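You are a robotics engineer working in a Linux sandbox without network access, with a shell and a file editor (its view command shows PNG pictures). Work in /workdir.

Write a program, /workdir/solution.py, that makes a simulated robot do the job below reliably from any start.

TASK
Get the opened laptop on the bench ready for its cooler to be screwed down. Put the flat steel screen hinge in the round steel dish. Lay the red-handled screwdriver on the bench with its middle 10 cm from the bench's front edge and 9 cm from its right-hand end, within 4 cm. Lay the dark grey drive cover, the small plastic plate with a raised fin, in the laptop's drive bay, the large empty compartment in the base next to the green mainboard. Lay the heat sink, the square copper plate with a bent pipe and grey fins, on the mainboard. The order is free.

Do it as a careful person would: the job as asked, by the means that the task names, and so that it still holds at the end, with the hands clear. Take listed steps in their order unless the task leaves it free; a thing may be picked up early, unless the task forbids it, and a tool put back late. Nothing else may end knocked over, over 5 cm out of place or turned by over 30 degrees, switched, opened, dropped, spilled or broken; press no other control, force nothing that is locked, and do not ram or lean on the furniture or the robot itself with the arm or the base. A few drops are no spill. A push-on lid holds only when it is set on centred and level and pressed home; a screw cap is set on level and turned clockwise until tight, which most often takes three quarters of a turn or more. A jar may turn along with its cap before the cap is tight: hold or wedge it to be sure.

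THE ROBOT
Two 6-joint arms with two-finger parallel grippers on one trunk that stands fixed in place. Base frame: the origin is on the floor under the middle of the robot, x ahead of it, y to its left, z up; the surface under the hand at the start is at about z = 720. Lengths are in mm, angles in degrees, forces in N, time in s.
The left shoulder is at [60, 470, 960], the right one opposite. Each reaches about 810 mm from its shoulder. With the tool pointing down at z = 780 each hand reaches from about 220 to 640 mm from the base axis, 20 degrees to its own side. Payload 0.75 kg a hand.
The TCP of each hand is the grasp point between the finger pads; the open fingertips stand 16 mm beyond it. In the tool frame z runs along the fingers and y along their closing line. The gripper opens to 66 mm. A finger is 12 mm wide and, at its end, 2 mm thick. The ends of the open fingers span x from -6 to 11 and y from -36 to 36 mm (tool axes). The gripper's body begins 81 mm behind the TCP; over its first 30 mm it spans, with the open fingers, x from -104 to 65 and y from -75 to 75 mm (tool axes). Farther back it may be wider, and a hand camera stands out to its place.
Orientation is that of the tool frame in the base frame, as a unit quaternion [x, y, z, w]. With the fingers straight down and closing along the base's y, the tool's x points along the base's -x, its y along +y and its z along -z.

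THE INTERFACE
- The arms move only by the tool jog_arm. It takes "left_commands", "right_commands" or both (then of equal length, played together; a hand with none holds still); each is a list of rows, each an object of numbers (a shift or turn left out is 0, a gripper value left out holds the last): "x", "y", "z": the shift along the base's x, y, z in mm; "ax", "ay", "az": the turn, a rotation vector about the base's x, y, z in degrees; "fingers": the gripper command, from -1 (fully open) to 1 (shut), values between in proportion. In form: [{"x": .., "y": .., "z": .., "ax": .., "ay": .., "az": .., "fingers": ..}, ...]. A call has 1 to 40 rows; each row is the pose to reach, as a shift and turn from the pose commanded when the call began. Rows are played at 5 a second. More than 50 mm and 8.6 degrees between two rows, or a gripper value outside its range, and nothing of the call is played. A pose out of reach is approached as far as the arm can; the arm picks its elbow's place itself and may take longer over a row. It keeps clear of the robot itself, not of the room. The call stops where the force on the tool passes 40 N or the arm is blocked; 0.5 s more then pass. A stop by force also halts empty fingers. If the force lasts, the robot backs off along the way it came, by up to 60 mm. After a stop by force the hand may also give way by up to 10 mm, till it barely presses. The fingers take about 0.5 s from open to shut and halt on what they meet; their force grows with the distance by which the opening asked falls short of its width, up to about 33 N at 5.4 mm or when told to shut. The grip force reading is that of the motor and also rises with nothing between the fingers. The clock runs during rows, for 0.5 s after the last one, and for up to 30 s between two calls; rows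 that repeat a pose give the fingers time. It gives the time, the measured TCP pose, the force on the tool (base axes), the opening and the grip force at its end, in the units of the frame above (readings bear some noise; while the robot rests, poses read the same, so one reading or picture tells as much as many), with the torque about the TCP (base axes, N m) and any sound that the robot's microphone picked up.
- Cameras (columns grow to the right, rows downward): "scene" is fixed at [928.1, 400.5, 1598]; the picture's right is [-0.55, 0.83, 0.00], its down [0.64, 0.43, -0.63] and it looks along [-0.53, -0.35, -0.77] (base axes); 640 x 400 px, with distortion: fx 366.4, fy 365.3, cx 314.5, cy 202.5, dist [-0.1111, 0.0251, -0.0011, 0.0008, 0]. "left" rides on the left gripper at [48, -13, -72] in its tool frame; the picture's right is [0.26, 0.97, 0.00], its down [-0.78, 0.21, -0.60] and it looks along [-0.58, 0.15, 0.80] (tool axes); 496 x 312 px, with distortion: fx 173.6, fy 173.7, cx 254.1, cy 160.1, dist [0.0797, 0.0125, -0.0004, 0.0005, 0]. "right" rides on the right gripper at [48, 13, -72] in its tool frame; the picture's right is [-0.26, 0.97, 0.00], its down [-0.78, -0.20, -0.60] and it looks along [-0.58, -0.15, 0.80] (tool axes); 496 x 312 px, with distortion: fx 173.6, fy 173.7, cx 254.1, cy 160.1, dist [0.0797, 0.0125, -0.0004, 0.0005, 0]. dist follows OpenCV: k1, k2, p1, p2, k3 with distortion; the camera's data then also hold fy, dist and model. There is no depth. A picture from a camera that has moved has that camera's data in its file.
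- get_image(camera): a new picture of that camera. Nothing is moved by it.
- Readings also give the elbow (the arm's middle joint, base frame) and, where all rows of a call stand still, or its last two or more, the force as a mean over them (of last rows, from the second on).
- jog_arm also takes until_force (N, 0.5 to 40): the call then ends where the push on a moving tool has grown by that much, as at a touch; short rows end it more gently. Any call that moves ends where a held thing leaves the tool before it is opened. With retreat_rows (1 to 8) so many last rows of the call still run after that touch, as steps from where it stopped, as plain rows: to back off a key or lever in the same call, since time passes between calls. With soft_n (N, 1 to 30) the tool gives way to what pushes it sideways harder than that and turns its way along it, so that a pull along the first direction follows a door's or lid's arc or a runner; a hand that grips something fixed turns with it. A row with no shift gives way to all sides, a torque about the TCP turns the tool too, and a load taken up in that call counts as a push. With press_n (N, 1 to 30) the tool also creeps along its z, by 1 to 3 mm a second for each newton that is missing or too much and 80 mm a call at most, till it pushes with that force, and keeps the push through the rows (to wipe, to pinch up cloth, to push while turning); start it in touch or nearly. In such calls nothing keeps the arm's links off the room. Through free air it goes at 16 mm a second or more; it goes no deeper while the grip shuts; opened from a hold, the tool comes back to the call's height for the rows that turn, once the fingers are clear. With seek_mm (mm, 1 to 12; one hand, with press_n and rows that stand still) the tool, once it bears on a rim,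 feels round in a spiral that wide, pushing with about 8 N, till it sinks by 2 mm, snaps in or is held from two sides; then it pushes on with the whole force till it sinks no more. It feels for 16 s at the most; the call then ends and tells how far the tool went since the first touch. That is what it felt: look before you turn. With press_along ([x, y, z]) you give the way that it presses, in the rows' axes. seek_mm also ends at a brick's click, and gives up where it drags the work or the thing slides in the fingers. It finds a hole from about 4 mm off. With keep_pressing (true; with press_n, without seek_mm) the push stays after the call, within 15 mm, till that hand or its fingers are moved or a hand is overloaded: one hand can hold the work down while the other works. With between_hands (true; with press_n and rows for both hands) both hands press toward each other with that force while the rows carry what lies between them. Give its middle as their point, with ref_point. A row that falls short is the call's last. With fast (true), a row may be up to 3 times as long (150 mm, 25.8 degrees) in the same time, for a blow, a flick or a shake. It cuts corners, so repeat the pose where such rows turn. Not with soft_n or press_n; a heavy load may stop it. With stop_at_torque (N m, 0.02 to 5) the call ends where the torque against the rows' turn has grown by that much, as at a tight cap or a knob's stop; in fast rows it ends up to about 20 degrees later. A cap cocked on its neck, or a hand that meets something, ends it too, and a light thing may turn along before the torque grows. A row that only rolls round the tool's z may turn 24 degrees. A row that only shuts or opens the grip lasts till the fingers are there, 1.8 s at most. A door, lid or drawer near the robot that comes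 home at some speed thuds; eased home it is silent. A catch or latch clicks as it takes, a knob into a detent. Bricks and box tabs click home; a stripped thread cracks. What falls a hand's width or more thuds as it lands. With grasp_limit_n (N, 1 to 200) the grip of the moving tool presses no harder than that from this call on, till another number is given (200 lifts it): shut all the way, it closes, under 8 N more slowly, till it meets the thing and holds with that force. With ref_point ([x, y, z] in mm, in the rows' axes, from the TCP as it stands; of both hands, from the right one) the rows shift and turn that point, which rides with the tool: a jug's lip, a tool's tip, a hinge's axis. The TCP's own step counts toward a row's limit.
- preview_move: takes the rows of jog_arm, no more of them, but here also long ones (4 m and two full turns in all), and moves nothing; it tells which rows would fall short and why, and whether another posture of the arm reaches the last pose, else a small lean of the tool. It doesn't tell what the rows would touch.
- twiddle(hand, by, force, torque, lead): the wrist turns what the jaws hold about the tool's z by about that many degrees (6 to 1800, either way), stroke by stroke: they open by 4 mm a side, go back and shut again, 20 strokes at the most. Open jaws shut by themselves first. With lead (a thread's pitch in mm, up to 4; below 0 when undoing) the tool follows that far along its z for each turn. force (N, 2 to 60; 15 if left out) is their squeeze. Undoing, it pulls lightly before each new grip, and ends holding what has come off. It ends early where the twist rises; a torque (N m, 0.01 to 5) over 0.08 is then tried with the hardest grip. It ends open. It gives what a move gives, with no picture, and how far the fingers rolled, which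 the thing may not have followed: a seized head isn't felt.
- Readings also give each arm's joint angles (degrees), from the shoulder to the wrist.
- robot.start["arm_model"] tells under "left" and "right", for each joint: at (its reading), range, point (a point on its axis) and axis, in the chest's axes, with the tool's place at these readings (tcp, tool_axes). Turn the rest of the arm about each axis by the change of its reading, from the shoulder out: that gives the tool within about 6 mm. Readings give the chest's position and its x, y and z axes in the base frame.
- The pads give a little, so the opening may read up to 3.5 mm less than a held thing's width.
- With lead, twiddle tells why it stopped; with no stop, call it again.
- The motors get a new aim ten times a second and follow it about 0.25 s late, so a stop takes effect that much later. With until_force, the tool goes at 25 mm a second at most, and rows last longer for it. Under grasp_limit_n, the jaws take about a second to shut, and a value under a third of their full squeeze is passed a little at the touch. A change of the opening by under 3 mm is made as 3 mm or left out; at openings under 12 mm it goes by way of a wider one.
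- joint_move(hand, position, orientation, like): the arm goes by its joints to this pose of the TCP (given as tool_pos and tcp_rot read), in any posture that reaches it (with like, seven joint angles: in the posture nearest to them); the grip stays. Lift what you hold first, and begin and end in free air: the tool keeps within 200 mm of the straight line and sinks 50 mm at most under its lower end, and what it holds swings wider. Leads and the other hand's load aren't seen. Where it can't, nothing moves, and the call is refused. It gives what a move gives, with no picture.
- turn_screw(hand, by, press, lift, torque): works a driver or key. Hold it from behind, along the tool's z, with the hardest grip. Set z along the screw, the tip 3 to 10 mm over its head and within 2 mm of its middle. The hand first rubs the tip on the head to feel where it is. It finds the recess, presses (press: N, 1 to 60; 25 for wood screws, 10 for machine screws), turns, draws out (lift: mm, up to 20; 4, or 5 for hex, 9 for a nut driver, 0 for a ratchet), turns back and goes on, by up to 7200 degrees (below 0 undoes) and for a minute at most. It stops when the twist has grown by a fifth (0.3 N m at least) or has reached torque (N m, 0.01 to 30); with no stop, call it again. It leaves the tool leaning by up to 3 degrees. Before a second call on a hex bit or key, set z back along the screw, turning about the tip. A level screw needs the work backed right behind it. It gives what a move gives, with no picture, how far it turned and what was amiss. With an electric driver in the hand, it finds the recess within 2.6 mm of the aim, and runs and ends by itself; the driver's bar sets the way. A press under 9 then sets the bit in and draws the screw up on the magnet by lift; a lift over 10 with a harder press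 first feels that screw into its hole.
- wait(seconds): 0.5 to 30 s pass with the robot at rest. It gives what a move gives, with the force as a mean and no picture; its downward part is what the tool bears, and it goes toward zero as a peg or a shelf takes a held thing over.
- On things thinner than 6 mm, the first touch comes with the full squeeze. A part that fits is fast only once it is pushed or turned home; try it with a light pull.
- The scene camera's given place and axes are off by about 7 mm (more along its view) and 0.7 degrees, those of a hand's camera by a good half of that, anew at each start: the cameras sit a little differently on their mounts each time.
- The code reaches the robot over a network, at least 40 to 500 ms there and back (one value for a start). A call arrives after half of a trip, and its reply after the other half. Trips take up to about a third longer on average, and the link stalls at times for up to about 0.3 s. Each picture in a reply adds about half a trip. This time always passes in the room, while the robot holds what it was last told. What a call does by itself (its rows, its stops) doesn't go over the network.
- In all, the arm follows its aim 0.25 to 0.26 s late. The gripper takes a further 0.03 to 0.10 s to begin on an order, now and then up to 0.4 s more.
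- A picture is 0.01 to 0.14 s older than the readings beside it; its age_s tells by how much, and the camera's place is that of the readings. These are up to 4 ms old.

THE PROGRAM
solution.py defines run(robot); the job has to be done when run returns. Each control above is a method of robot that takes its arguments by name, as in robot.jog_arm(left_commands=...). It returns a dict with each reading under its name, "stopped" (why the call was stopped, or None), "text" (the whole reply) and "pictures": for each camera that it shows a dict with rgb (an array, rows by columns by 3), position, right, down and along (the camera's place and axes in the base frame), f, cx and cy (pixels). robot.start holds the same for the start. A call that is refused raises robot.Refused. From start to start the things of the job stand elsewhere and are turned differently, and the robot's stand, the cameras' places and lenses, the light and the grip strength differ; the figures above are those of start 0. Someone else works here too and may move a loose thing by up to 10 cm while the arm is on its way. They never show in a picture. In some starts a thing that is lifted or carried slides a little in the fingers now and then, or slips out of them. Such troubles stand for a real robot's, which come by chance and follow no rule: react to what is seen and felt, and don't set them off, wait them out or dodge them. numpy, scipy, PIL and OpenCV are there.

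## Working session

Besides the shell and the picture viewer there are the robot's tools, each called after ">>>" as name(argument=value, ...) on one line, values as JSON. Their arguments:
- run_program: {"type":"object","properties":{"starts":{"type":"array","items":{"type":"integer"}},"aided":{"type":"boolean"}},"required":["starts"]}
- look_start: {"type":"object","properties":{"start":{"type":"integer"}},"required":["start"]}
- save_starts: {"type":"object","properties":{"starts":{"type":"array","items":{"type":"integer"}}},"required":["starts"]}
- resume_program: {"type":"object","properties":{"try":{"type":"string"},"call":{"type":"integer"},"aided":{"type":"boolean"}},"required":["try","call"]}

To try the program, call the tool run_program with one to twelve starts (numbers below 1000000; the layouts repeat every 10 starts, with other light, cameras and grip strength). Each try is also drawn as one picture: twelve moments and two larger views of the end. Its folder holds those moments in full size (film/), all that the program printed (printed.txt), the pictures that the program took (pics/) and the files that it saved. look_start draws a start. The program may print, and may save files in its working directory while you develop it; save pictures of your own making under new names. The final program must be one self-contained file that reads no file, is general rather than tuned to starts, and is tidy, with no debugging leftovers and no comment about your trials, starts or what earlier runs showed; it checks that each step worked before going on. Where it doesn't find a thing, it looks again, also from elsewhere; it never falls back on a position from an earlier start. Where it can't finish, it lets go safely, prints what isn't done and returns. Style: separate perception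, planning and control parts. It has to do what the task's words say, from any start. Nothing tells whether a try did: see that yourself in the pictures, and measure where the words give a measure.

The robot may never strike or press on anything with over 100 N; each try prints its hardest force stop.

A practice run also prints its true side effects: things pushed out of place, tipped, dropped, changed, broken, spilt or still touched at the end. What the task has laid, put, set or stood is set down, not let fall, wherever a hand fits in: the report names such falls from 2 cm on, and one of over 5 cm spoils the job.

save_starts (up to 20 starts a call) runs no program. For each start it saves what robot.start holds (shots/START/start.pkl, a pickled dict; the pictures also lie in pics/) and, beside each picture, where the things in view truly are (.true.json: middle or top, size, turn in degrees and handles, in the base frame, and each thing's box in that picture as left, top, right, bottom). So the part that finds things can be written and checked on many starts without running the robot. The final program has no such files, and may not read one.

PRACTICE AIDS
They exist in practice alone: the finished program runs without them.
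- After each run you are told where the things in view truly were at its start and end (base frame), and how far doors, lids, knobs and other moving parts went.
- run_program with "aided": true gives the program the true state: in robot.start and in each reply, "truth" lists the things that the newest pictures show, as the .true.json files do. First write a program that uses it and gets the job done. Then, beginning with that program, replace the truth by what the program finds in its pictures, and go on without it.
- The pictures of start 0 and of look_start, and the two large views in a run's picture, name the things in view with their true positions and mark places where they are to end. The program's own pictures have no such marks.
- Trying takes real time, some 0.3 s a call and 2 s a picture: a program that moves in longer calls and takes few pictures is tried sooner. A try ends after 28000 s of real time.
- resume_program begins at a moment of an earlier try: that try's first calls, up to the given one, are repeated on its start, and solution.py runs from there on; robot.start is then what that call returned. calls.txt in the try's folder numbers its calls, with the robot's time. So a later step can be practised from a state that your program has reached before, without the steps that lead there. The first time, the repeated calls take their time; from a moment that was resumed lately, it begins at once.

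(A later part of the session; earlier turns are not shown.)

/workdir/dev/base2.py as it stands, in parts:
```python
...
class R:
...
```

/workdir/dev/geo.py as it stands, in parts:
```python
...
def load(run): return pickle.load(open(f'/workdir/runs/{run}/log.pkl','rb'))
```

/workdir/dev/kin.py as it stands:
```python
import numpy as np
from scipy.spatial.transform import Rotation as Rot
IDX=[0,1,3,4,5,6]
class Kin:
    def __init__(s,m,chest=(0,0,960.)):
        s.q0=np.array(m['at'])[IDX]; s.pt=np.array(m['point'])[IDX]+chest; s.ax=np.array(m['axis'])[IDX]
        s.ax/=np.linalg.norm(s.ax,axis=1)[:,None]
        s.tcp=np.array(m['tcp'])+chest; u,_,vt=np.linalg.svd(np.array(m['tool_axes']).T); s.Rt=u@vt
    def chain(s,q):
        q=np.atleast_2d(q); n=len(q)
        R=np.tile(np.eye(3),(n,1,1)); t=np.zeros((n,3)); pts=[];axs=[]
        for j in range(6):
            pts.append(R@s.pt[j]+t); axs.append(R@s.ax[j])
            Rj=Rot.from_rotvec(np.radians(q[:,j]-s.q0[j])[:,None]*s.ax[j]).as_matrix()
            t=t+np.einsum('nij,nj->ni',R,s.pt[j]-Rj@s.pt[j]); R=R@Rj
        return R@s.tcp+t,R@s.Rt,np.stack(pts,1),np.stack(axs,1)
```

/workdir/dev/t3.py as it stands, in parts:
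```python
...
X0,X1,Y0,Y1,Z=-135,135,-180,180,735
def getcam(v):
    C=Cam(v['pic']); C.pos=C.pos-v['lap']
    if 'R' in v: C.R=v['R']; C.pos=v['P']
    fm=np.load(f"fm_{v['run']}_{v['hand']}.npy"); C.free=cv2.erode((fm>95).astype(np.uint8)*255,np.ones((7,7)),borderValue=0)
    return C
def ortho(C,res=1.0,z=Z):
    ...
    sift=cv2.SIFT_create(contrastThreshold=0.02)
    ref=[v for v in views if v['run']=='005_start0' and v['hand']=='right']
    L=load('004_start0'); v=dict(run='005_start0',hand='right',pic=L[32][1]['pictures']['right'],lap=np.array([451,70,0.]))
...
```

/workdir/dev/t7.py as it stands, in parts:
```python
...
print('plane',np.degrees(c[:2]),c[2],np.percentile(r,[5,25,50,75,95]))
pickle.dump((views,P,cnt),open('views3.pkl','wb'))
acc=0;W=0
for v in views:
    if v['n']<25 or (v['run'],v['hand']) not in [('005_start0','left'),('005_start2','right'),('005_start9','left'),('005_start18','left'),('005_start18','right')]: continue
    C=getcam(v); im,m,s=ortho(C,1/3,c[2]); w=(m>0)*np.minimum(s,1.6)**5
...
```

```bash
cd /workdir/dev; cat >> kin.py <<'EOF'
    def ik(s,p,R,q):
        q=np.array(q,float).reshape(-1,6)
        for it in range(20):
            p1,R1,pts,axs=s.chain(q)
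            e=np.c_[p-p1,200*Rot.from_matrix(R@R1.transpose(0,2,1)).as_rotvec()]
            J=np.concatenate([np.cross(axs,p1[:,None]-pts),200*axs],2).transpose(0,2,1)
            q+=np.degrees(np.linalg.solve(J,e[...,None])[...,0])
            if np.abs(e).max()<1e-3: break
        return q
EOF
cat > t8.py <<'EOF'
from geo import *; from kin import *
np.set_printoptions(suppress=True,linewidth=200,precision=2)
for run,h,rng in [('006_start0','left',(0,70)),('006_start3','right',(30,62))]:
    L=load(run); K=Kin(L[0][1]['arm_model'][h]); prev=None; n=0
    for tag,r in L[(0 if h=='left' else 92):]:
        q=np.array(r[h+'_joint angles'])[IDX]
        qm=K.ik(np.array(r[h+'_tool_pos']),Rot.from_quat(r[h+'_tcp_rot']).as_matrix(),q)[0]
        qc=K.ik(r['cmd'][h][0],Rot.from_quat(r['cmd'][h][1]).as_matrix(),q)[0]
        if prev is not None and rng[0]<=n<rng[1]: print(tag.ljust(8),'dq',(qm-prev).round(1),'lag',qc-qm,(r['cmd'][h][0]-r[h+'_tool_pos']).round(1),r[h+'_contact_force'])
        prev=qm; n+=1
EOF
python3 t8.py
```

```text
park     dq [ 0. -0. -0.  0.  0.  0.] lag [-0.    0.03  0.   -0.   -0.03 -0.01] [ 0.1 -0.1 -0.2] [-3.7, 6.5, -4.2]
left     dq [-12.4  24.1   6.6   0.1 -31.1 -12. ] lag [-0.19  1.51 -1.81 -0.2  -0.01 -0.45] [ 6.5 -3.7 -4.6] [-12.8, 13.7, 2.1]
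left     dq [-0.   0.2  3.2 -4.9 -2.4  0.6] lag [-0.19  1.38 -1.21 -0.27  0.56  0.54] [ 3.1  0.3 -6.2] [2.8, -4.9, 5.2]
wait     dq [-0.1  0.1 -0.   0.   0.1 -0.1] lag [-0.12  1.3  -1.2  -0.28  0.47  0.61] [ 3.  -0.4 -5.6] [2.4, -3.7, 4.8]
wait     dq [-0.   0.1  0.2  0.  -0.1  0.1] lag [-0.1   1.24 -1.35 -0.28  0.52  0.51] [ 3.5 -1.2 -4.4] [0.1, -1.4, 3.7]
left     dq [ 0.7  2.2 -2.7  3.   0.7 -1. ] lag [ 0.01  1.62 -2.41  0.13  1.06 -0.29] [ 4.  -5.1 -3.1] [-13.0, 15.0, 1.8]
left     dq [-1.7  0.  -1.7  4.  -2.  -4.7] lag [-0.23  0.22 -2.64 -0.05  0.94 -0.48] [ 9.5 -6.8 10.7] [-6.0, 5.5, -2.9]
left     dq [  0.6   5.3 -12.9  -1.8  15.3   6.2] lag [ 0.08  1.88 -3.03 -0.16  1.91  0.32] [ 3.2 -3.7 -2.4] [-15.0, 17.2, 0.9]
left     dq [ 2.   0.2  6.1 -3.4 -7.1 -2. ] lag [ 0.19 -0.8  -1.23 -0.29  0.54 -0.28] [ 4.3 -6.1 12.8] [15.2, -16.8, -5.1]
wait     dq [-0.  -0.1  0.4 -0.  -0.3  0. ] lag [ 0.21 -0.71 -1.61 -0.28  0.82 -0.28] [ 4.8 -6.9 13.7] [15.1, -16.8, -5.6]
wait     dq [ 0.  -0.1  0.1 -0.   0.  -0.1] lag [ 0.18 -0.6  -1.66 -0.28  0.77 -0.19] [ 5.1 -6.9 13. ] [11.8, -12.6, -5.3]
left     dq [-4.7 -8.3  7.7  6.8 -5.9 -4.4] lag [ 0.03 -0.72 -1.53  0.15  0.75 -0.12] [ 4.8 -5.8 13.8] [15.0, -15.3, -4.3]
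left     dq [ 5.  -2.6  5.3 -6.1 -0.7 11.1] lag [ 0.33 -1.07 -1.   -0.43  0.76  0.78] [ 2.5 -5.1 13.6] [12.7, -15.6, -3.7]
left     dq [-2.9  5.1 -5.3  1.4  2.8 -3.6] lag [ 0.16  1.72 -2.72  0.13  1.39 -0.14] [ 3.4 -6.2 -2.4] [-13.8, 13.7, 1.3]
left     dq [ 0.5 -1.7 -2.4  1.   3.1 -2.5] lag [ 0.35 -1.37 -1.57 -0.01  0.75 -0.11] [ 3.7 -8.4 19.4] [2.5, -2.3, -7.8]
leftdn   dq [-0.  -0.1 -0.1 -0.  -0.5 -0. ] lag [ 0.38 -0.89 -1.18  0.02  0.53 -0.09] [ 1.9 -7.  13.4] [9.9, -10.7, -2.9]
leftdn   dq [ 0.1 -0.   0.1  0.1 -0.8 -0.1] lag [ 0.25 -0.45 -0.97 -0.04  0.62  0.04] [ 1.3 -4.5  8.6] [8.2, -8.7, -1.0]
leftdn   dq [ 0.1  0.1  0.1 -0.  -0.5  0.1] lag [ 0.16 -0.12 -0.78 -0.02  0.42 -0.06] [ 1.2 -3.2  4.8] [9.5, -9.9, 0.7]
leftdn   dq [ 0.  -0.1  0.4 -0.  -1.  -0.1] lag [ 0.13  0.35 -0.87  0.01  0.69  0.01] [ 0.4 -2.1  1.1] [7.6, -7.9, 2.4]
leftdn   dq [ 0.   0.   0.5 -0.  -0.7  0. ] lag [ 0.1   0.76 -1.13  0.01  0.69 -0.02] [ 0.9 -2.4 -1.3] [6.3, -6.0, 3.4]
leftdn   dq [ 0.   0.   0.5 -0.  -0.8  0. ] lag [ 0.08  1.19 -1.38  0.03  0.84 -0.04] [ 1.  -2.3 -3.9] [4.0, -5.1, 4.8]
leftdn   dq [-0.   0.3  0.2  0.1 -0.7 -0. ] lag [ 0.09  1.36 -1.34 -0.05  0.87 -0.  ] [ 0.6 -1.6 -5.6] [3.4, -3.1, 4.9]
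leftdn   dq [ 0.   0.4  0.2  0.  -0.6  0. ] lag [ 0.07  1.42 -1.33 -0.05  0.8  -0.02] [ 0.7 -1.5 -6.2] [3.9, -3.0, 5.6]
leftup   dq [ 0.  -0.   0.  -0.1  0.2  0.1] lag [ 0.05  0.97 -1.56  0.03  1.23 -0.08] [ 1.3 -2.2 -1.2] [-0.9, 0.9, 0.4]
leftup   dq [ 0.  -0.1  0.2  0.   0.4  0. ] lag [ 0.04  0.6  -1.96  0.01  1.53 -0.08] [ 2.9 -3.7  4. ] [0.4, 0.4, -1.6]
leftup   dq [-0.   0.1 -0.2  0.   0.9 -0. ] lag [ 0.07  0.07 -2.05 -0.03  1.33 -0.03] [ 4.4 -5.5  9. ] [-1.7, 2.5, -4.3]
leftup   dq [-0.  -0.1 -0.1  0.   0.7 -0. ] lag [ 0.08 -0.26 -2.21 -0.05  1.34 -0.01] [ 5.4 -6.7 12.7] [-5.0, 5.6, -6.1]
leftup   dq [-0.   0.  -0.2  0.   0.7 -0. ] lag [ 0.09 -0.68 -2.25 -0.07  1.32  0.01] [ 6.2 -7.5 16.6] [-2.3, 3.2, -7.2]
leftup   dq [ 0.  -0.3 -0.  -0.1  0.6  0.1] lag [ 0.06 -0.74 -2.52  0.    1.4  -0.05] [ 7.  -8.4 18.4] [-0.7, 2.1, -9.3]
leftup   dq [-0.  -0.3 -0.3 -0.   0.5 -0. ] lag [ 0.09 -0.88 -2.55  0.    1.56 -0.03] [ 6.6 -8.3 19.8] [-1.5, 1.1, -8.8]
leftup   dq [ 0.  -0.4 -0.6  0.   1.   0. ] lag [ 0.04 -0.88 -2.26  0.    1.28 -0.07] [ 6.3 -7.4 18.5] [-0.6, 2.0, -9.3]
left     dq [-27.8   1.4  -0.9   0.7  -2.6 -28.1] lag [-0.05  1.45 -1.91 -0.67  0.8   0.12] [ 5.4  0.8 -3.7] [-19.2, 7.2, 0.8]
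left     dq [-2.9  0.2  3.7  5.3 -1.3 -1.8] lag [-0.3   0.41 -0.57 -0.25  0.12 -0.23] [ 2.9  2.6 -1. ] [10.4, -3.5, 1.6]
wait     dq [-0.1  0.   0.2  0.3 -0.  -0.1] lag [-0.22  0.38 -0.73 -0.57  0.15 -0.1 ] [ 3.8  2.6 -0.1] [-1.0, -0.8, -0.3]
wait     dq [-0.  -0.   0.1  0.  -0.1  0.1] lag [-0.19  0.42 -0.83 -0.57  0.21 -0.18] [ 4.   2.3 -0. ] [0.0, -0.8, 0.2]
left     dq [ 4.3  3.7 -6.1 -5.8  2.   6.6] lag [ 0.07  1.98 -3.   -0.95  1.52  0.39] [ 7.2 -0.2 -3.7] [-18.8, 6.2, 1.0]
left     dq [ 0.6  0.2 -2.9 -0.8  7.6 -5.5] lag [ 0.43 -0.55 -2.17 -0.91  1.16  0.19] [ 8.3 -4.  15. ] [-6.2, 2.2, -6.2]
left     dq [-4.3  0.1 -2.6  6.4 -3.6  0.1] lag [ 0.08  0.86 -1.92 -0.58  0.36  0.76] [ 7.  -1.1  1.3] [-17.6, 4.5, 2.2]
left     dq [-1.8  0.  -0.  -1.5  1.5 -7.6] lag [ 0.25 -0.2  -0.73 -1.18  0.63  0.46] [2.3 1.  5.1] [12.3, -3.1, -0.9]
wait     dq [-0.  -0.   0.1  0.   0.  -0.2] lag [ 0.3  -0.19 -0.83 -1.2   0.61  0.63] [2.8 0.5 5.5] [11.7, -3.0, 0.1]
wait     dq [ 0.   0.   0.1 -0.1  0.1  0.1] lag [ 0.26 -0.2  -0.9  -1.11  0.55  0.56] [3.4 0.4 5.9] [6.7, -2.2, -0.2]
left     dq [  2.3  -5.9  17.7  -2.7 -14.7   7.4] lag [ 0.53 -1.16 -0.53 -1.05 -0.1   1.32] [ 5.9 -3.4 12. ] [18.5, -5.6, -5.8]
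left     dq [ 1.6  0.9 -3.2  1.6  1.3 -4.5] lag [ 0.54  1.27 -1.77 -0.92  0.48  0.65] [ 4.7 -3.8 -3. ] [-18.0, 6.0, 1.7]
left     dq [-1.5  0.9 -8.1 -0.6 11.7  3.7] lag [-0.03  1.15 -2.   -0.82  1.08  0.72] [ 5.5  1.3 -0.7] [-18.4, 6.1, 0.7]
left     dq [ 1.3  0.1 -1.2 -1.7  0.2  1.1] lag [ 0.36 -1.08 -1.49 -1.03  0.48  0.75] [ 8.  -2.6 16.7] [-3.7, 1.8, -5.3]
leftdn   dq [ 0.  -0.   0.  -0.1 -0.6  0.1] lag [ 0.31 -0.68 -1.15 -0.95  0.31  0.67] [ 6.2 -1.8 11.5] [0.4, 1.0, -2.3]
leftdn   dq [ 0.  -0.   0.  -0.1 -0.7  0.1] lag [ 0.26 -0.29 -0.84 -0.83  0.31  0.58] [ 4.  -1.   6.6] [6.3, -2.5, -0.6]
leftdn   dq [-0.   0.   0.4 -0.  -0.9 -0. ] lag [ 0.27  0.1  -0.97 -0.79  0.52  0.59] [ 3.2 -1.   3.8] [4.8, -1.7, -0.7]
leftdn   dq [ 0.  -0.   0.  -0.  -0.4  0. ] lag [ 0.27  0.52 -0.72 -0.79  0.2   0.58] [ 2.1 -0.6 -1.2] [2.1, -0.7, 3.9]
leftdn   dq [-0.   0.   0.1  0.1 -0.6 -0.1] lag [ 0.3   0.94 -0.55 -0.86  0.13  0.65] [ 0.6 -0.1 -5.7] [4.9, -1.9, 6.2]
leftdn   dq [ 0.   0.3  0.3 -0.  -0.8  0. ] lag [ 0.29  1.05 -0.63 -0.83  0.21  0.63] [ 0.5 -0.1 -6.3] [4.5, -0.3, 6.7]
leftdn   dq [-0.   0.5  0.3  0.  -0.7 -0.1] lag [ 0.32  0.94 -0.66 -0.87  0.24  0.69] [ 0.7 -0.3 -5.2] [2.2, -0.4, 5.4]
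leftdn   dq [ 0.   0.3  0.2  0.  -0.5 -0. ] lag [ 0.31  1.08 -0.65 -0.88  0.09  0.69] [ 0.8 -0.3 -6.5] [4.1, -2.8, 6.0]
leftup   dq [ 0.   0.   0.  -0.   0.2  0. ] lag [ 0.3   0.61 -0.91 -0.84  0.56  0.66] [ 1.7 -0.6 -1.1] [-7.3, 2.5, 1.6]
leftup   dq [-0.   0.1 -0.1  0.   0.8 -0. ] lag [ 0.31  0.12 -1.   -0.85  0.42  0.67] [ 3.7 -1.4  3.7] [-10.7, 3.6, -1.5]
leftup   dq [ 0.  -0.  -0.1 -0.   0.7  0. ] lag [ 0.31 -0.3  -1.19 -0.81  0.42  0.65] [ 5.6 -2.1  8.3] [-6.2, 1.2, -4.4]
leftup   dq [-0.  -0.1  0.   0.   0.5 -0. ] lag [ 0.31 -0.66 -1.49 -0.85  0.6   0.67] [ 7.3 -2.6 12.9] [-6.8, 2.3, -5.3]
leftup   dq [-0.  -0.1 -0.  -0.   0.4  0. ] lag [ 0.32 -0.98 -1.75 -0.81  0.93  0.66] [ 8.1 -3.1 17. ] [-2.3, 0.9, -8.8]
leftup   dq [ 0.  -0.  -0.2 -0.1  0.7  0. ] lag [ 0.31 -1.37 -1.9  -0.74  0.96  0.61] [ 9.4 -3.7 21.1] [-2.1, -0.2, -8.8]
leftup   dq [-0.1 -0.5 -0.3  0.1  0.8 -0.1] lag [ 0.38 -1.27 -1.89 -0.85  0.88  0.71] [ 9.1 -3.8 20.2] [-2.0, 1.1, -8.5]
leftup   dq [ 0.  -0.3 -0.5 -0.   0.8  0. ] lag [ 0.36 -1.35 -1.72 -0.85  0.8   0.68] [ 8.5 -3.4 20.2] [-2.2, 1.1, -8.8]
left     dq [ -4.9 -32.3  59.6   0.2 -28.7  -5.4] lag [ 0.3  -0.23  0.36 -1.08 -1.02  1.13] [ 1.6  0.6 -0.1] [12.8, -3.9, -5.7]
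left     dq [-1.6  2.1 -5.   5.   5.9 -7.5] lag [-0.03  1.97 -1.48 -0.59  0.07  0.21] [ 6.1  0.3 -5.3] [-13.5, 1.1, 0.6]
wait     dq [-0.1  0.1 -0.1  0.3 -0.  -0.4] lag [ 0.1   1.88 -1.38 -0.89  0.08  0.58] [ 5.5  0.5 -5.2] [-11.3, 1.7, 1.5]
wait     dq [-0.   0.1 -0.2 -0.   0.1  0. ] lag [ 0.12  1.79 -1.18 -0.88 -0.04  0.57] [ 4.6  0.6 -5.5] [-8.2, 0.6, 2.1]
left     dq [ 7.2 -9.3 10.6 -9.9 -7.4 15.7] lag [ 0.96  0.52 -0.08 -1.54 -0.93  2.2 ] [ 2.5 -2.2 -1.7] [12.8, -4.0, -4.9]
left     dq [-7.   5.5 -4.5  4.4  3.9 -7.3] lag [ 0.41  2.69 -1.78 -0.79 -0.11  1.44] [ 7.  -1.7 -7.1] [-10.7, 2.1, 1.3]
left     dq [  0.7   1.2   3.    4.8 -10.3  -6.7] lag [ 0.88  2.33 -0.52 -0.96 -1.15  1.36] [ 0.9 -2.5 -9.5] [3.5, 0.1, 7.5]
left     dq [ 1.4 -3.8 -4.2 -6.8 15.9 11.2] lag [ 0.73  0.44 -1.07 -1.14 -0.34  1.47] [ 7.8 -2.6  1.6] [-1.3, 1.4, -10.6]
rightup  dq [-0.  -0.5 -0.2  0.1  0.6 -0.1] lag [ 0.   -1.18 -1.66 -0.    0.97 -0.23] [ 5.4  5.9 18.2] [-1.9, -2.3, -9.1]
right    dq [-27.9   1.5  -0.3   0.3  -3.2 -28.3] lag [ 0.    1.06 -1.96 -0.36  1.01  0.16] [ 5.3  0.7 -0.1] [-19.0, -6.8, 0.1]
right    dq [-3.7  3.2 -1.6  5.3 -1.8 -8.8] lag [ 0.08  1.03 -1.8  -0.49  0.31  0.36] [ 6.5  1.1 -0.9] [-18.5, -4.6, 3.2]
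wait     dq [-0.   0.1 -0.1  0.1 -0.2 -0.1] lag [ 0.1   0.91 -1.73 -0.59  0.5   0.43] [ 5.8  0.8 -0.2] [-16.4, -4.0, 3.5]
wait     dq [-0.   0.1 -0.2 -0.   0.   0. ] lag [ 0.12  0.85 -1.51 -0.56  0.46  0.43] [ 4.8  0.8 -0.6] [-10.3, -1.9, 3.6]
right    dq [-0.  -0.   1.9 -3.   0.   7.3] lag [ 0.27 -1.22 -0.79 -0.56  0.72  0.78] [ 5.   2.1 14.3] [17.9, 4.1, -6.1]
right    dq [  1.7   2.2 -10.5  -4.7  10.    2.8] lag [ 0.39  0.96 -1.88 -0.69  1.05  0.4 ] [3.6 2.4 0.4] [-21.2, -7.1, 0.2]
right    dq [  0.7  -6.9  19.3   2.7 -14.3  -7. ] lag [ 0.27 -1.31 -0.6  -0.41  0.18  0.16] [ 5.9  3.  13.6] [19.0, 5.1, -5.4]
right    dq [  0.    8.6 -24.    4.5  17.3   7.9] lag [ 0.18  0.74 -1.45 -0.28  0.58  0.38] [3.2 1.8 0.2] [-21.7, -7.0, 0.5]
wait     dq [ 0.   0.1 -0.3 -0.   0.1  0. ] lag [ 0.16  0.61 -1.2  -0.28  0.45  0.36] [2.7 1.5 0.1] [-20.6, -6.9, 0.5]
wait     dq [ 0.   0.  -0.1 -0.  -0.1  0. ] lag [ 0.14  0.58 -1.12 -0.24  0.51  0.33] [ 2.2  1.3 -0. ] [-13.9, -5.3, -0.1]
right    dq [  0.3  -9.   20.1  -7.8 -14.    0.4] lag [ 0.2  -1.19 -0.61 -0.87  0.32  0.5 ] [ 5.3  0.8 13.2] [18.3, 5.0, -4.6]
right    dq [ 2.9 -2.3  3.5  2.1 -4.2  0.5] lag [ 0.46 -1.34 -0.12 -0.42 -0.33  0.57] [ 3.6  4.3 12.2] [18.4, 6.3, -3.3]
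right    dq [ 0.1  1.8  0.3 -4.7 -0.5  2.5] lag [-0.01  1.44 -2.02 -0.63  0.87  0.43] [ 6.1  0.2 -3. ] [-15.9, -6.0, 1.4]
right    dq [ -1.9   0.1 -11.    5.4  12.   -5.7] lag [-0.15  0.5  -1.18 -0.23  0.76  0.17] [ 3.3 -1.   1.4] [-17.2, -5.2, -1.1]
rightdn  dq [-0.   0.1 -0.3  0.  -0.1 -0.1] lag [-0.1   0.77 -0.54 -0.27  0.1   0.22] [ 1.7 -1.3 -4.2] [-4.5, -0.7, 3.7]
rightdn  dq [-0.   0.2  0.4  0.  -0.8 -0.1] lag [-0.06  0.98 -0.62 -0.3   0.22  0.28] [ 1.2 -1.2 -5.7] [4.7, 2.4, 4.1]
rightdn  dq [-0.   0.5  0.3  0.  -0.8 -0. ] lag [-0.05  0.88 -0.58 -0.3   0.28  0.29] [ 0.9 -1.2 -5. ] [4.0, 2.6, 5.3]
rightdn  dq [-0.   0.4  0.4  0.  -0.8 -0. ] lag [-0.05  0.9  -0.69 -0.3   0.37  0.3 ] [ 1.1 -1.1 -4.7] [4.9, 2.4, 5.9]
rightdn  dq [-0.   0.4  0.2  0.  -0.6 -0. ] lag [-0.02  0.95 -0.62 -0.31  0.25  0.33] [ 0.9 -0.9 -5.5] [3.7, 1.7, 4.9]
rightdn  dq [ 0.   0.2  0.6  0.  -0.8  0. ] lag [-0.03  1.14 -0.95 -0.31  0.39  0.33] [ 1.8 -0.7 -5.6] [4.0, 1.8, 5.6]
rightdn  dq [-0.   0.6  0.1  0.  -0.6 -0. ] lag [ 0.    1.   -0.77 -0.31  0.36  0.37] [ 1.1 -0.6 -5.2] [3.9, 2.7, 5.1]
rightdn  dq [-0.   0.5  0.2  0.  -0.7 -0. ] lag [ 0.01  0.96 -0.77 -0.31  0.39  0.37] [ 1.  -0.6 -4.9] [4.9, 1.8, 5.3]
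rightup  dq [-0.  -0.1  0.2  0.  -0.1 -0. ] lag [ 0.01  0.58 -1.18 -0.31  1.18  0.38] [ 1.5 -0.4  0.4] [-2.1, -0.7, 0.6]
rightup  dq [-0.   0.  -0.   0.1  0.9 -0. ] lag [ 0.04  0.12 -1.37 -0.37  1.    0.43] [4.1 0.6 5.4] [-7.8, -1.7, -1.7]
rightup  dq [-0.   0.1 -0.2  0.   0.8 -0. ] lag [ 0.07 -0.36 -1.46 -0.38  0.85  0.46] [ 6.   1.5 10.1] [-10.9, -3.7, -4.7]
rightup  dq [ 0.  -0.1 -0.2 -0.1  0.7  0.1] lag [ 0.02 -0.71 -1.54 -0.26  0.88  0.36] [ 7.   1.8 13.6] [-7.3, -2.8, -6.3]
rightup  dq [-0.  -0.  -0.3  0.   0.7 -0. ] lag [ 0.04 -1.07 -1.5  -0.27  0.83  0.38] [ 7.5  2.1 16.6] [-5.5, -1.7, -6.8]
rightup  dq [-0.  -0.2 -0.3  0.1  0.7 -0.1] lag [ 0.07 -1.29 -1.51 -0.35  0.85  0.43] [ 7.8  2.2 18.6] [-0.4, -0.3, -8.1]
rightup  dq [ 0.  -0.5 -0.2 -0.   0.7  0. ] lag [ 0.04 -1.19 -1.66 -0.35  0.9   0.41] [ 8.1  2.1 18.5] [-2.8, -0.1, -8.3]
rightup  dq [ 0.  -0.3 -0.4 -0.1  0.8  0.1] lag [ 0.03 -1.25 -1.56 -0.23  0.83  0.34] [ 7.7  2.2 18.6] [-3.7, -0.9, -7.6]
right    dq [ -4.7 -32.3  59.9   0.5 -29.2  -5.3] lag [-0.25 -0.15  0.19 -0.75 -0.51  0.67] [ 1.4 -2.6  0.1] [10.7, 3.8, -3.4]
```

```bash
cd /workdir/dev; cat > t9.py <<'EOF'
from geo import *; from kin import *
np.set_printoptions(suppress=True,linewidth=200,precision=2)
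for run in ['006_start0','006_start3']:
  for h in ('left','right'):
    L=load(run); K=Kin(L[0][1]['arm_model'][h]); D=[]
    for tag,r in (L[1:92] if h=='left' else L[93:]):
        q=np.array(r[h+'_joint angles'])[IDX]
        qm=K.ik(np.array(r[h+'_tool_pos']),Rot.from_quat(r[h+'_tcp_rot']).as_matrix(),q)[0]
        qc=K.ik(r['cmd'][h][0],Rot.from_quat(r['cmd'][h][1]).as_matrix(),q)[0]
        p,R,pts,axs=K.chain(qm)
        tau=np.einsum('ji,ji->j',np.cross((p-pts[0])/1000,r[h+'_contact_force'])+r[h+'_moment'],axs[0])
        D.append((qm,qc-qm,tau))
    q,lag,tau=map(np.array,zip(*D)); dl=np.diff(lag,axis=0); dt=np.diff(tau,axis=0); dq=np.diff(q,axis=0)
    print(run,h)
    for j in range(6):
        k=(dl[:,j]@dt[:,j])/(dt[:,j]@dt[:,j]); 
        up=dq[:,j]>0.6; dn=dq[:,j]<-0.6
        print('  j',j,'deg/Nm %.2f resid %.2f'%(k,np.std(dl[:,j]-k*dt[:,j])),'tau up %.2f+-%.2f dn %.2f+-%.2f'%(tau[1:][up,j].mean(),tau[1:][up,j].std(),tau[1:][dn,j].mean(),tau[1:][dn,j].std()),'lag up %.2f+-%.2f dn %.2f+-%.2f'%(lag[1:][up,j].mean(),lag[1:][up,j].std(),lag[1:][dn,j].mean(),lag[1:][dn,j].std()))
EOF
python3 t9.py
```

```text
006_start0 left
  j 0 deg/Nm -0.17 resid 0.17 tau up -0.10+-0.32 dn 0.23+-0.36 lag up 0.53+-0.32 dn 0.11+-0.28
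  j 1 deg/Nm -0.07 resid 1.02 tau up 0.36+-1.69 dn 1.40+-1.49 lag up 1.83+-0.35 dn -0.19+-0.60
  j 2 deg/Nm -0.15 resid 0.33 tau up -3.47+-3.18 dn 4.56+-1.53 lag up -0.74+-0.65 dn -1.98+-0.59
  j 3 deg/Nm 0.17 resid 0.26 tau up -0.02+-0.08 dn 0.04+-0.09 lag up -0.45+-0.46 dn -0.91+-0.48
  j 4 deg/Nm 0.08 resid 0.44 tau up 0.63+-1.87 dn -0.44+-2.14 lag up 0.52+-0.76 dn -0.04+-0.73
  j 5 deg/Nm 0.80 resid 0.41 tau up 0.02+-0.03 dn -0.01+-0.04 lag up 1.17+-0.73 dn 0.33+-0.68
006_start0 right
  j 0 deg/Nm -0.16 resid 0.16 tau up -0.27+-0.17 dn 0.39+-0.31 lag up 0.37+-0.14 dn -0.03+-0.09
  j 1 deg/Nm 0.20 resid 1.03 tau up 0.20+-2.09 dn 0.87+-1.50 lag up 1.69+-0.39 dn -0.38+-0.73
  j 2 deg/Nm -0.14 resid 0.39 tau up -5.15+-1.17 dn 5.48+-1.11 lag up -0.26+-0.56 dn -1.86+-0.68
  j 3 deg/Nm -0.18 resid 0.26 tau up -0.03+-0.18 dn 0.05+-0.17 lag up -0.33+-0.33 dn -0.80+-0.38
  j 4 deg/Nm 0.10 resid 0.48 tau up 0.55+-2.26 dn -0.81+-2.39 lag up 0.38+-0.69 dn -0.25+-0.81
  j 5 deg/Nm 1.31 resid 0.28 tau up -0.01+-0.02 dn 0.00+-0.05 lag up 0.71+-0.46 dn 0.51+-0.53
006_start3 left
  j 0 deg/Nm -0.26 resid 0.23 tau up -0.30+-0.24 dn 0.22+-0.23 lag up 0.68+-0.37 dn 0.18+-0.34
  j 1 deg/Nm -0.03 resid 0.96 tau up 0.27+-1.87 dn 1.43+-1.72 lag up 1.75+-0.38 dn -0.00+-0.74
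  j 2 deg/Nm -0.14 resid 0.42 tau up -3.90+-2.98 dn 4.78+-1.66 lag up -0.69+-0.92 dn -1.84+-0.56
  j 3 deg/Nm 0.07 resid 0.27 tau up -0.06+-0.13 dn -0.01+-0.12 lag up -0.51+-0.47 dn -0.96+-0.52
  j 4 deg/Nm 0.07 resid 0.51 tau up 0.70+-1.94 dn -0.55+-2.01 lag up 0.41+-0.77 dn -0.12+-0.77
  j 5 deg/Nm -0.01 resid 0.41 tau up 0.02+-0.02 dn 0.00+-0.03 lag up 1.30+-0.81 dn 0.61+-0.73
006_start3 right
  j 0 deg/Nm -0.18 resid 0.16 tau up -0.39+-0.12 dn 0.36+-0.19 lag up 0.23+-0.18 dn -0.08+-0.20
  j 1 deg/Nm 0.11 resid 0.93 tau up 0.25+-1.74 dn 0.76+-1.57 lag up 1.48+-0.39 dn -0.44+-0.74
  j 2 deg/Nm -0.11 resid 0.25 tau up -4.69+-1.02 dn 4.95+-0.92 lag up -0.32+-0.35 dn -1.42+-0.36
  j 3 deg/Nm -0.42 resid 0.25 tau up -0.01+-0.14 dn 0.06+-0.16 lag up -0.11+-0.34 dn -0.58+-0.34
  j 4 deg/Nm 0.06 resid 0.41 tau up 0.55+-1.88 dn -0.67+-1.94 lag up 0.51+-0.50 dn -0.05+-0.49
  j 5 deg/Nm 1.72 resid 0.23 tau up -0.00+-0.03 dn 0.00+-0.05 lag up 0.41+-0.38 dn 0.31+-0.45
```

```bash
cd /workdir/dev; cat > t10.py <<'EOF'
from t3 import *
np.set_printoptions(suppress=True,linewidth=200,precision=2)
views,P,cnt=pickle.load(open('views3.pkl','rb'))
O=np.array([0,0,735.8]); Rg=Rot.from_rotvec([0.27,0.1,0],degrees=True); f=lambda p:Rg.apply(p-O)+O+[2.3,0.3,0]
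P=f(P)
for v in views: v['P']=f(v['P']); v['R']=Rg.as_matrix()@v['R']
g=(cnt>40)&(P[:,0]<60)&(P[:,1]<30)&(P[:,0]>-120)
A=np.c_[P[g,:2],np.ones(g.sum())]; w=np.ones(g.sum())
for i in range(10):
    c=np.linalg.lstsq(A*w[:,None],P[g,2]*w,rcond=None)[0]; r=P[g,2]-A@c; w=1/np.sqrt(1+(r/0.3)**2)
print('plane',np.degrees(c[:2]),c[2])
pickle.dump((views,P,cnt),open('views4.pkl','wb'))
acc=0;W=0
for v in views:
    if v['n']<25 or (v['run'],v['hand']) not in [('005_start0','left'),('005_start2','right'),('005_start9','left'),('005_start18','left'),('005_start18','right')]: continue
    C=getcam(v); im,m,s=ortho(C,1/4,c[2]); w=(m>0)*np.minimum(s,1.6)**5
    acc=acc+im*w[...,None]; W=W+w
T=np.clip(acc/np.maximum(W,1e-6)[...,None]*1.25,0,255).astype(np.uint8)
cv2.imwrite('T4.png',T[:,:,::-1])
im=T[:,:,::-1].copy()
def px(x,y): return (int((Y1-y)*4),int((X1-x)*4))
for p,n in zip(P,cnt):
    if n>25: cv2.putText(im,'%.1f'%(p[2]-c[2]),px(*p[:2]),0,0.4,(0,255,255),1)
for x in range(-120,121,20): cv2.putText(im,'_%d'%x,px(x,180),0,0.45,(255,0,255),1); cv2.putText(im,'_%d'%x,px(x,-168),0,0.45,(255,0,255),1)
for y in range(-160,161,20): cv2.putText(im,'|%d'%y,px(130,y),0,0.45,(255,0,255),1)
cv2.imwrite('m.png',im)
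EOF
time python3 t10.py
```

```text
plane [ 0.02 -0.  ] 735.812824555973
real	1m5.680s
user	0m49.961s
sys	0m20.026s
```

View /workdir/dev/m.png

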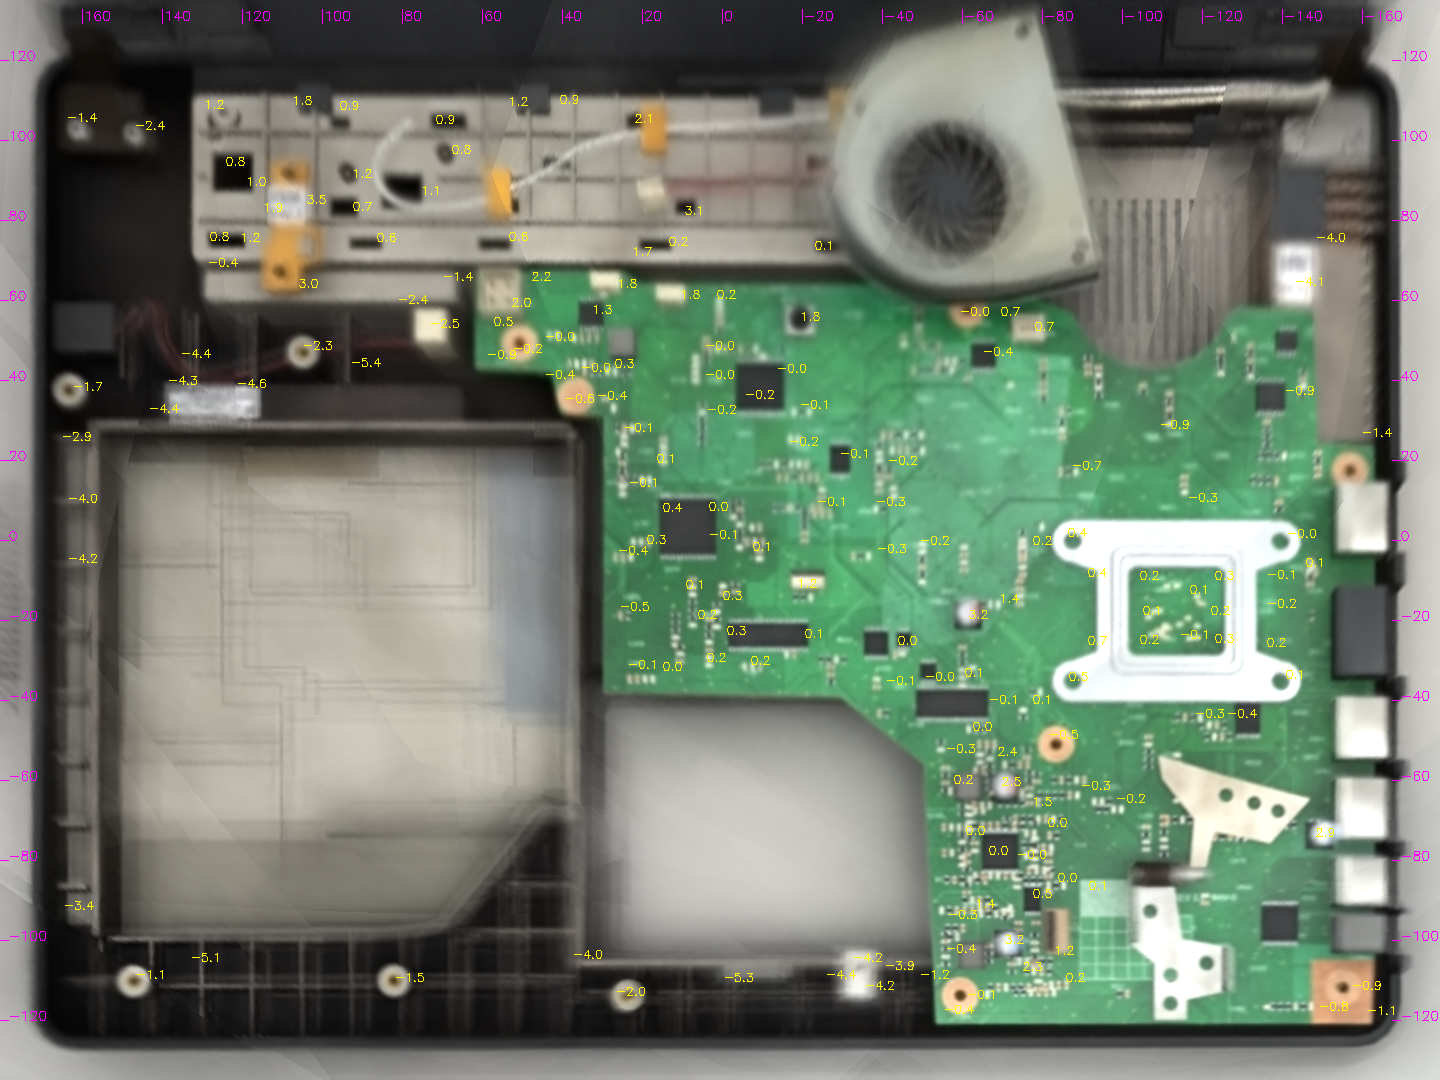

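```bash
mkdir -p /workdir/src; cd /workdir/src; cat > 00_head.py <<'EOF'
"""Get the opened laptop ready for its cooler.

The hinge goes into the dish, the screwdriver to its place near the bench's corner, the drive
cover into the drive bay and the heat sink onto the mainboard.

Parts of this file: geometry, shapes of the things, perception, planning, control, the job.
Lengths are in mm and angles in degrees; a pose is a 4 x 4 matrix in the base frame.
"""
from dataclasses import dataclass

import cv2
import numpy as np
from scipy.optimize import least_squares
from scipy.spatial.transform import Rotation

HANDS = ("left", "right")
BENCH_Z = 720.0


EOF
cat > 10_geometry.py <<'EOF'
# ======================================================================================
# Geometry
# ======================================================================================

def pose(position=(0, 0, 0), turn=(0, 0, 0)):
    """The pose with this position and rotation vector."""
    result = np.eye(4)
    result[:3, :3] = cv2.Rodrigues(np.radians(np.asarray(turn, float)))[0]
    result[:3, 3] = position
    return result


def flat_pose(x, y, yaw, z=BENCH_Z):
    return pose((x, y, z), (0, 0, yaw))


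def shifted(base, shift):
    """The pose moved along the base's axes."""
    return pose(shift) @ base


def inverse(poses):
    return np.linalg.inv(poses)


def transform(frame, points):
    return np.asarray(points, float) @ frame[:3, :3].T + frame[:3, 3]


def turn_of(poses):
    return Rotation.from_matrix(poses[..., :3, :3]).as_rotvec(degrees=True)


def yaw_of(frame):
    return np.degrees(np.arctan2(frame[1, 0], frame[0, 0]))


def wrap(angle, period=360.0):
    return (angle + period / 2) % period - period / 2


def norm(vectors):
    return np.linalg.norm(vectors, axis=-1)


def at_height(points, z):
    """Points of the plane as points in space."""
    points = np.asarray(points, float)
    return np.concatenate([points, np.broadcast_to(z, points.shape[:-1])[..., None]], -1)


def tool_down(position, yaw=0.0, lean=0.0, roll=0.0):
    """A tool pose with the fingers down; lean tips them away from the hand's camera."""
    return (pose(position, (0, 0, yaw)) @ pose(turn=(roll, 0, 0)) @ pose(turn=(0, 180 - lean, 0)))


class Chain:
    """The kinematics of one arm, for many postures at once."""

    MOVING = [0, 1, 3, 4, 5, 6]

    def __init__(self, model, chest):
        self.home = np.array(model["at"])[self.MOVING]
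        self.limits = np.array(model["range"])[self.MOVING]
        self.points = np.array(model["point"])[self.MOVING] + chest
        axes = np.array(model["axis"])[self.MOVING]
        self.axes = axes / norm(axes)[:, None]
        self.cross = np.cross(np.eye(3), self.axes[:, None])
        self.tool = pose(np.add(model["tcp"], chest))
        self.tool[:3, :3] = Rotation.from_matrix(np.transpose(model["tool_axes"])).as_matrix()

    def links(self, joints):
        """The tool's poses, and a point and the direction of each joint's axis."""
        angles = np.radians(np.atleast_2d(joints) - self.home)[..., None, None]
        steps = np.zeros(angles.shape[:2] + (4, 4))
        turns = (np.eye(3) + np.sin(angles) * self.cross
                 + (1 - np.cos(angles)) * (self.cross @ self.cross))
        steps[..., :3, :3] = turns
        steps[..., :3, 3] = self.points - (turns @ self.points[..., None])[..., 0]
        steps[..., 3, 3] = 1
        for joint in range(1, 6):
            steps[:, joint] = steps[:, joint - 1] @ steps[:, joint]
        points = (steps[..., :3, :3] @ self.points[..., None])[..., 0] + steps[..., :3, 3]
        axes = (steps[..., :3, :3] @ self.axes[..., None])[..., 0]
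        return steps[:, 5] @ self.tool, points, axes

    def forward(self, joints):
        tools = self.links(joints)[0]
        return tools[0] if np.ndim(joints) == 1 else tools

    def solve(self, targets, seed):
        """The joint angles nearest to the seed for these poses, and what they miss them by."""
        targets = np.reshape(targets, (-1, 4, 4))
        joints = np.broadcast_to(seed, (len(targets), 6)).astype(float)
        for _ in range(25):
            tools, points, axes = self.links(joints)
            twist = np.radians(turn_of(targets @ inverse(tools)))
            error = np.hstack([targets[:, :3, 3] - tools[:, :3, 3], 200 * twist])
            if norm(error).max() < 0.01:
                break
            rates = np.concatenate([np.cross(axes, tools[:, None, :3, 3] - points), 200 * axes], 2)
            normal = rates @ rates.transpose(0, 2, 1) + 20 * np.eye(6)
            step = np.degrees(np.linalg.solve(normal, rates @ error[..., None])[..., 0])
            joints = joints + step / np.maximum(1, np.abs(step).max(1, keepdims=True) / 25)
        return joints, norm(error)


EOF
cd ../dev; cat > t11.py <<'EOF'
import cv2,numpy as np
T=cv2.imread('T4.png')
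def mm(c,r): return (round(135-r/4,1),round(180-c/4,1))
g=T[:,:,1].astype(float)
for c,r,w,h in [(760,386,48,48),(687,526,56,58),(768,635,80,24),(875,643,24,24),(952,703,72,28),(839,459,20,26),(983,355,24,24),(1270,396,28,28),(1286,341,22,22),(1247,718,24,32),(999,851,36,34),(1279,922,36,40),(590,312,24,24),(233,171,40,38),(448,120,34,14),(494,243,30,10),(373,243,46,10)]:
    print(mm(c,r)+(h/4,w/4),end=', ')
print()
print([mm(*p) for p in [(519,342),(575,396),(1350,469),(1056,744),(960,995),(1342,987)]])
print([mm(*p) for p in [(69,389),(302,351),(133,981),(393,980),(626,995)]])
print([mm(*p) for p in [(476,268),(840,283),(1070,312),(1100,350),(1150,366),(1205,350),(1232,310),(1313,307),(1318,440),(1372,442),(1372,1024),(936,1024),(923,765),(845,698),(604,692),(602,418),(560,412),(552,375),(476,368)]])
print([mm(*p) for p in [(1072,541),(1280,541),(1072,681),(1280,681),(1097,575),(1257,646),(1128,567),(1226,656)]])
print([mm(*p) for p in [(195,95),(840,265),(100,430),(575,930),(935,1024)]])
EOF
python3 t11.py
```

```text
(38.5, -10.0, 12.0, 12.0), (3.5, 8.2, 14.5, 14.0), (-23.8, -12.0, 6.0, 20.0), (-25.8, -38.8, 6.0, 6.0), (-40.8, -58.0, 7.0, 18.0), (20.2, -29.8, 6.5, 5.0), (46.2, -65.8, 6.0, 6.0), (36.0, -137.5, 7.0, 7.0), (49.8, -141.5, 5.5, 5.5), (-44.5, -131.8, 8.0, 6.0), (-77.8, -69.8, 8.5, 9.0), (-95.5, -139.8, 10.0, 9.0), (57.0, 32.5, 6.0, 6.0), (92.2, 121.8, 9.5, 10.0), (105.0, 68.0, 3.5, 8.5), (74.2, 56.5, 2.5, 7.5), (74.2, 86.8, 2.5, 11.5), 
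[(49.5, 50.2), (36.0, 36.2), (17.8, -157.5), (-51.0, -84.0), (-113.8, -60.0), (-111.8, -155.5)]
[(37.8, 162.8), (47.2, 104.5), (-110.2, 146.8), (-110.0, 81.8), (-113.8, 23.5)]
[(68.0, 61.0), (64.2, -30.0), (57.0, -87.5), (47.5, -95.0), (43.5, -107.5), (47.5, -121.2), (57.5, -128.0), (58.2, -148.2), (25.0, -149.5), (24.5, -163.0), (-121.0, -163.0), (-121.0, -54.0), (-56.2, -50.8), (-39.5, -31.2), (-38.0, 29.0), (30.5, 29.5), (32.0, 40.0), (41.2, 42.0), (43.0, 61.0)]
[(-0.2, -88.0), (-0.2, -140.0), (-35.2, -88.0), (-35.2, -140.0), (-8.8, -94.2), (-26.5, -134.2), (-6.8, -102.0), (-29.0, -126.5)]
[(111.2, 131.2), (68.8, -30.0), (27.5, 155.0), (-97.5, 36.2), (-121.0, -53.8)]
```

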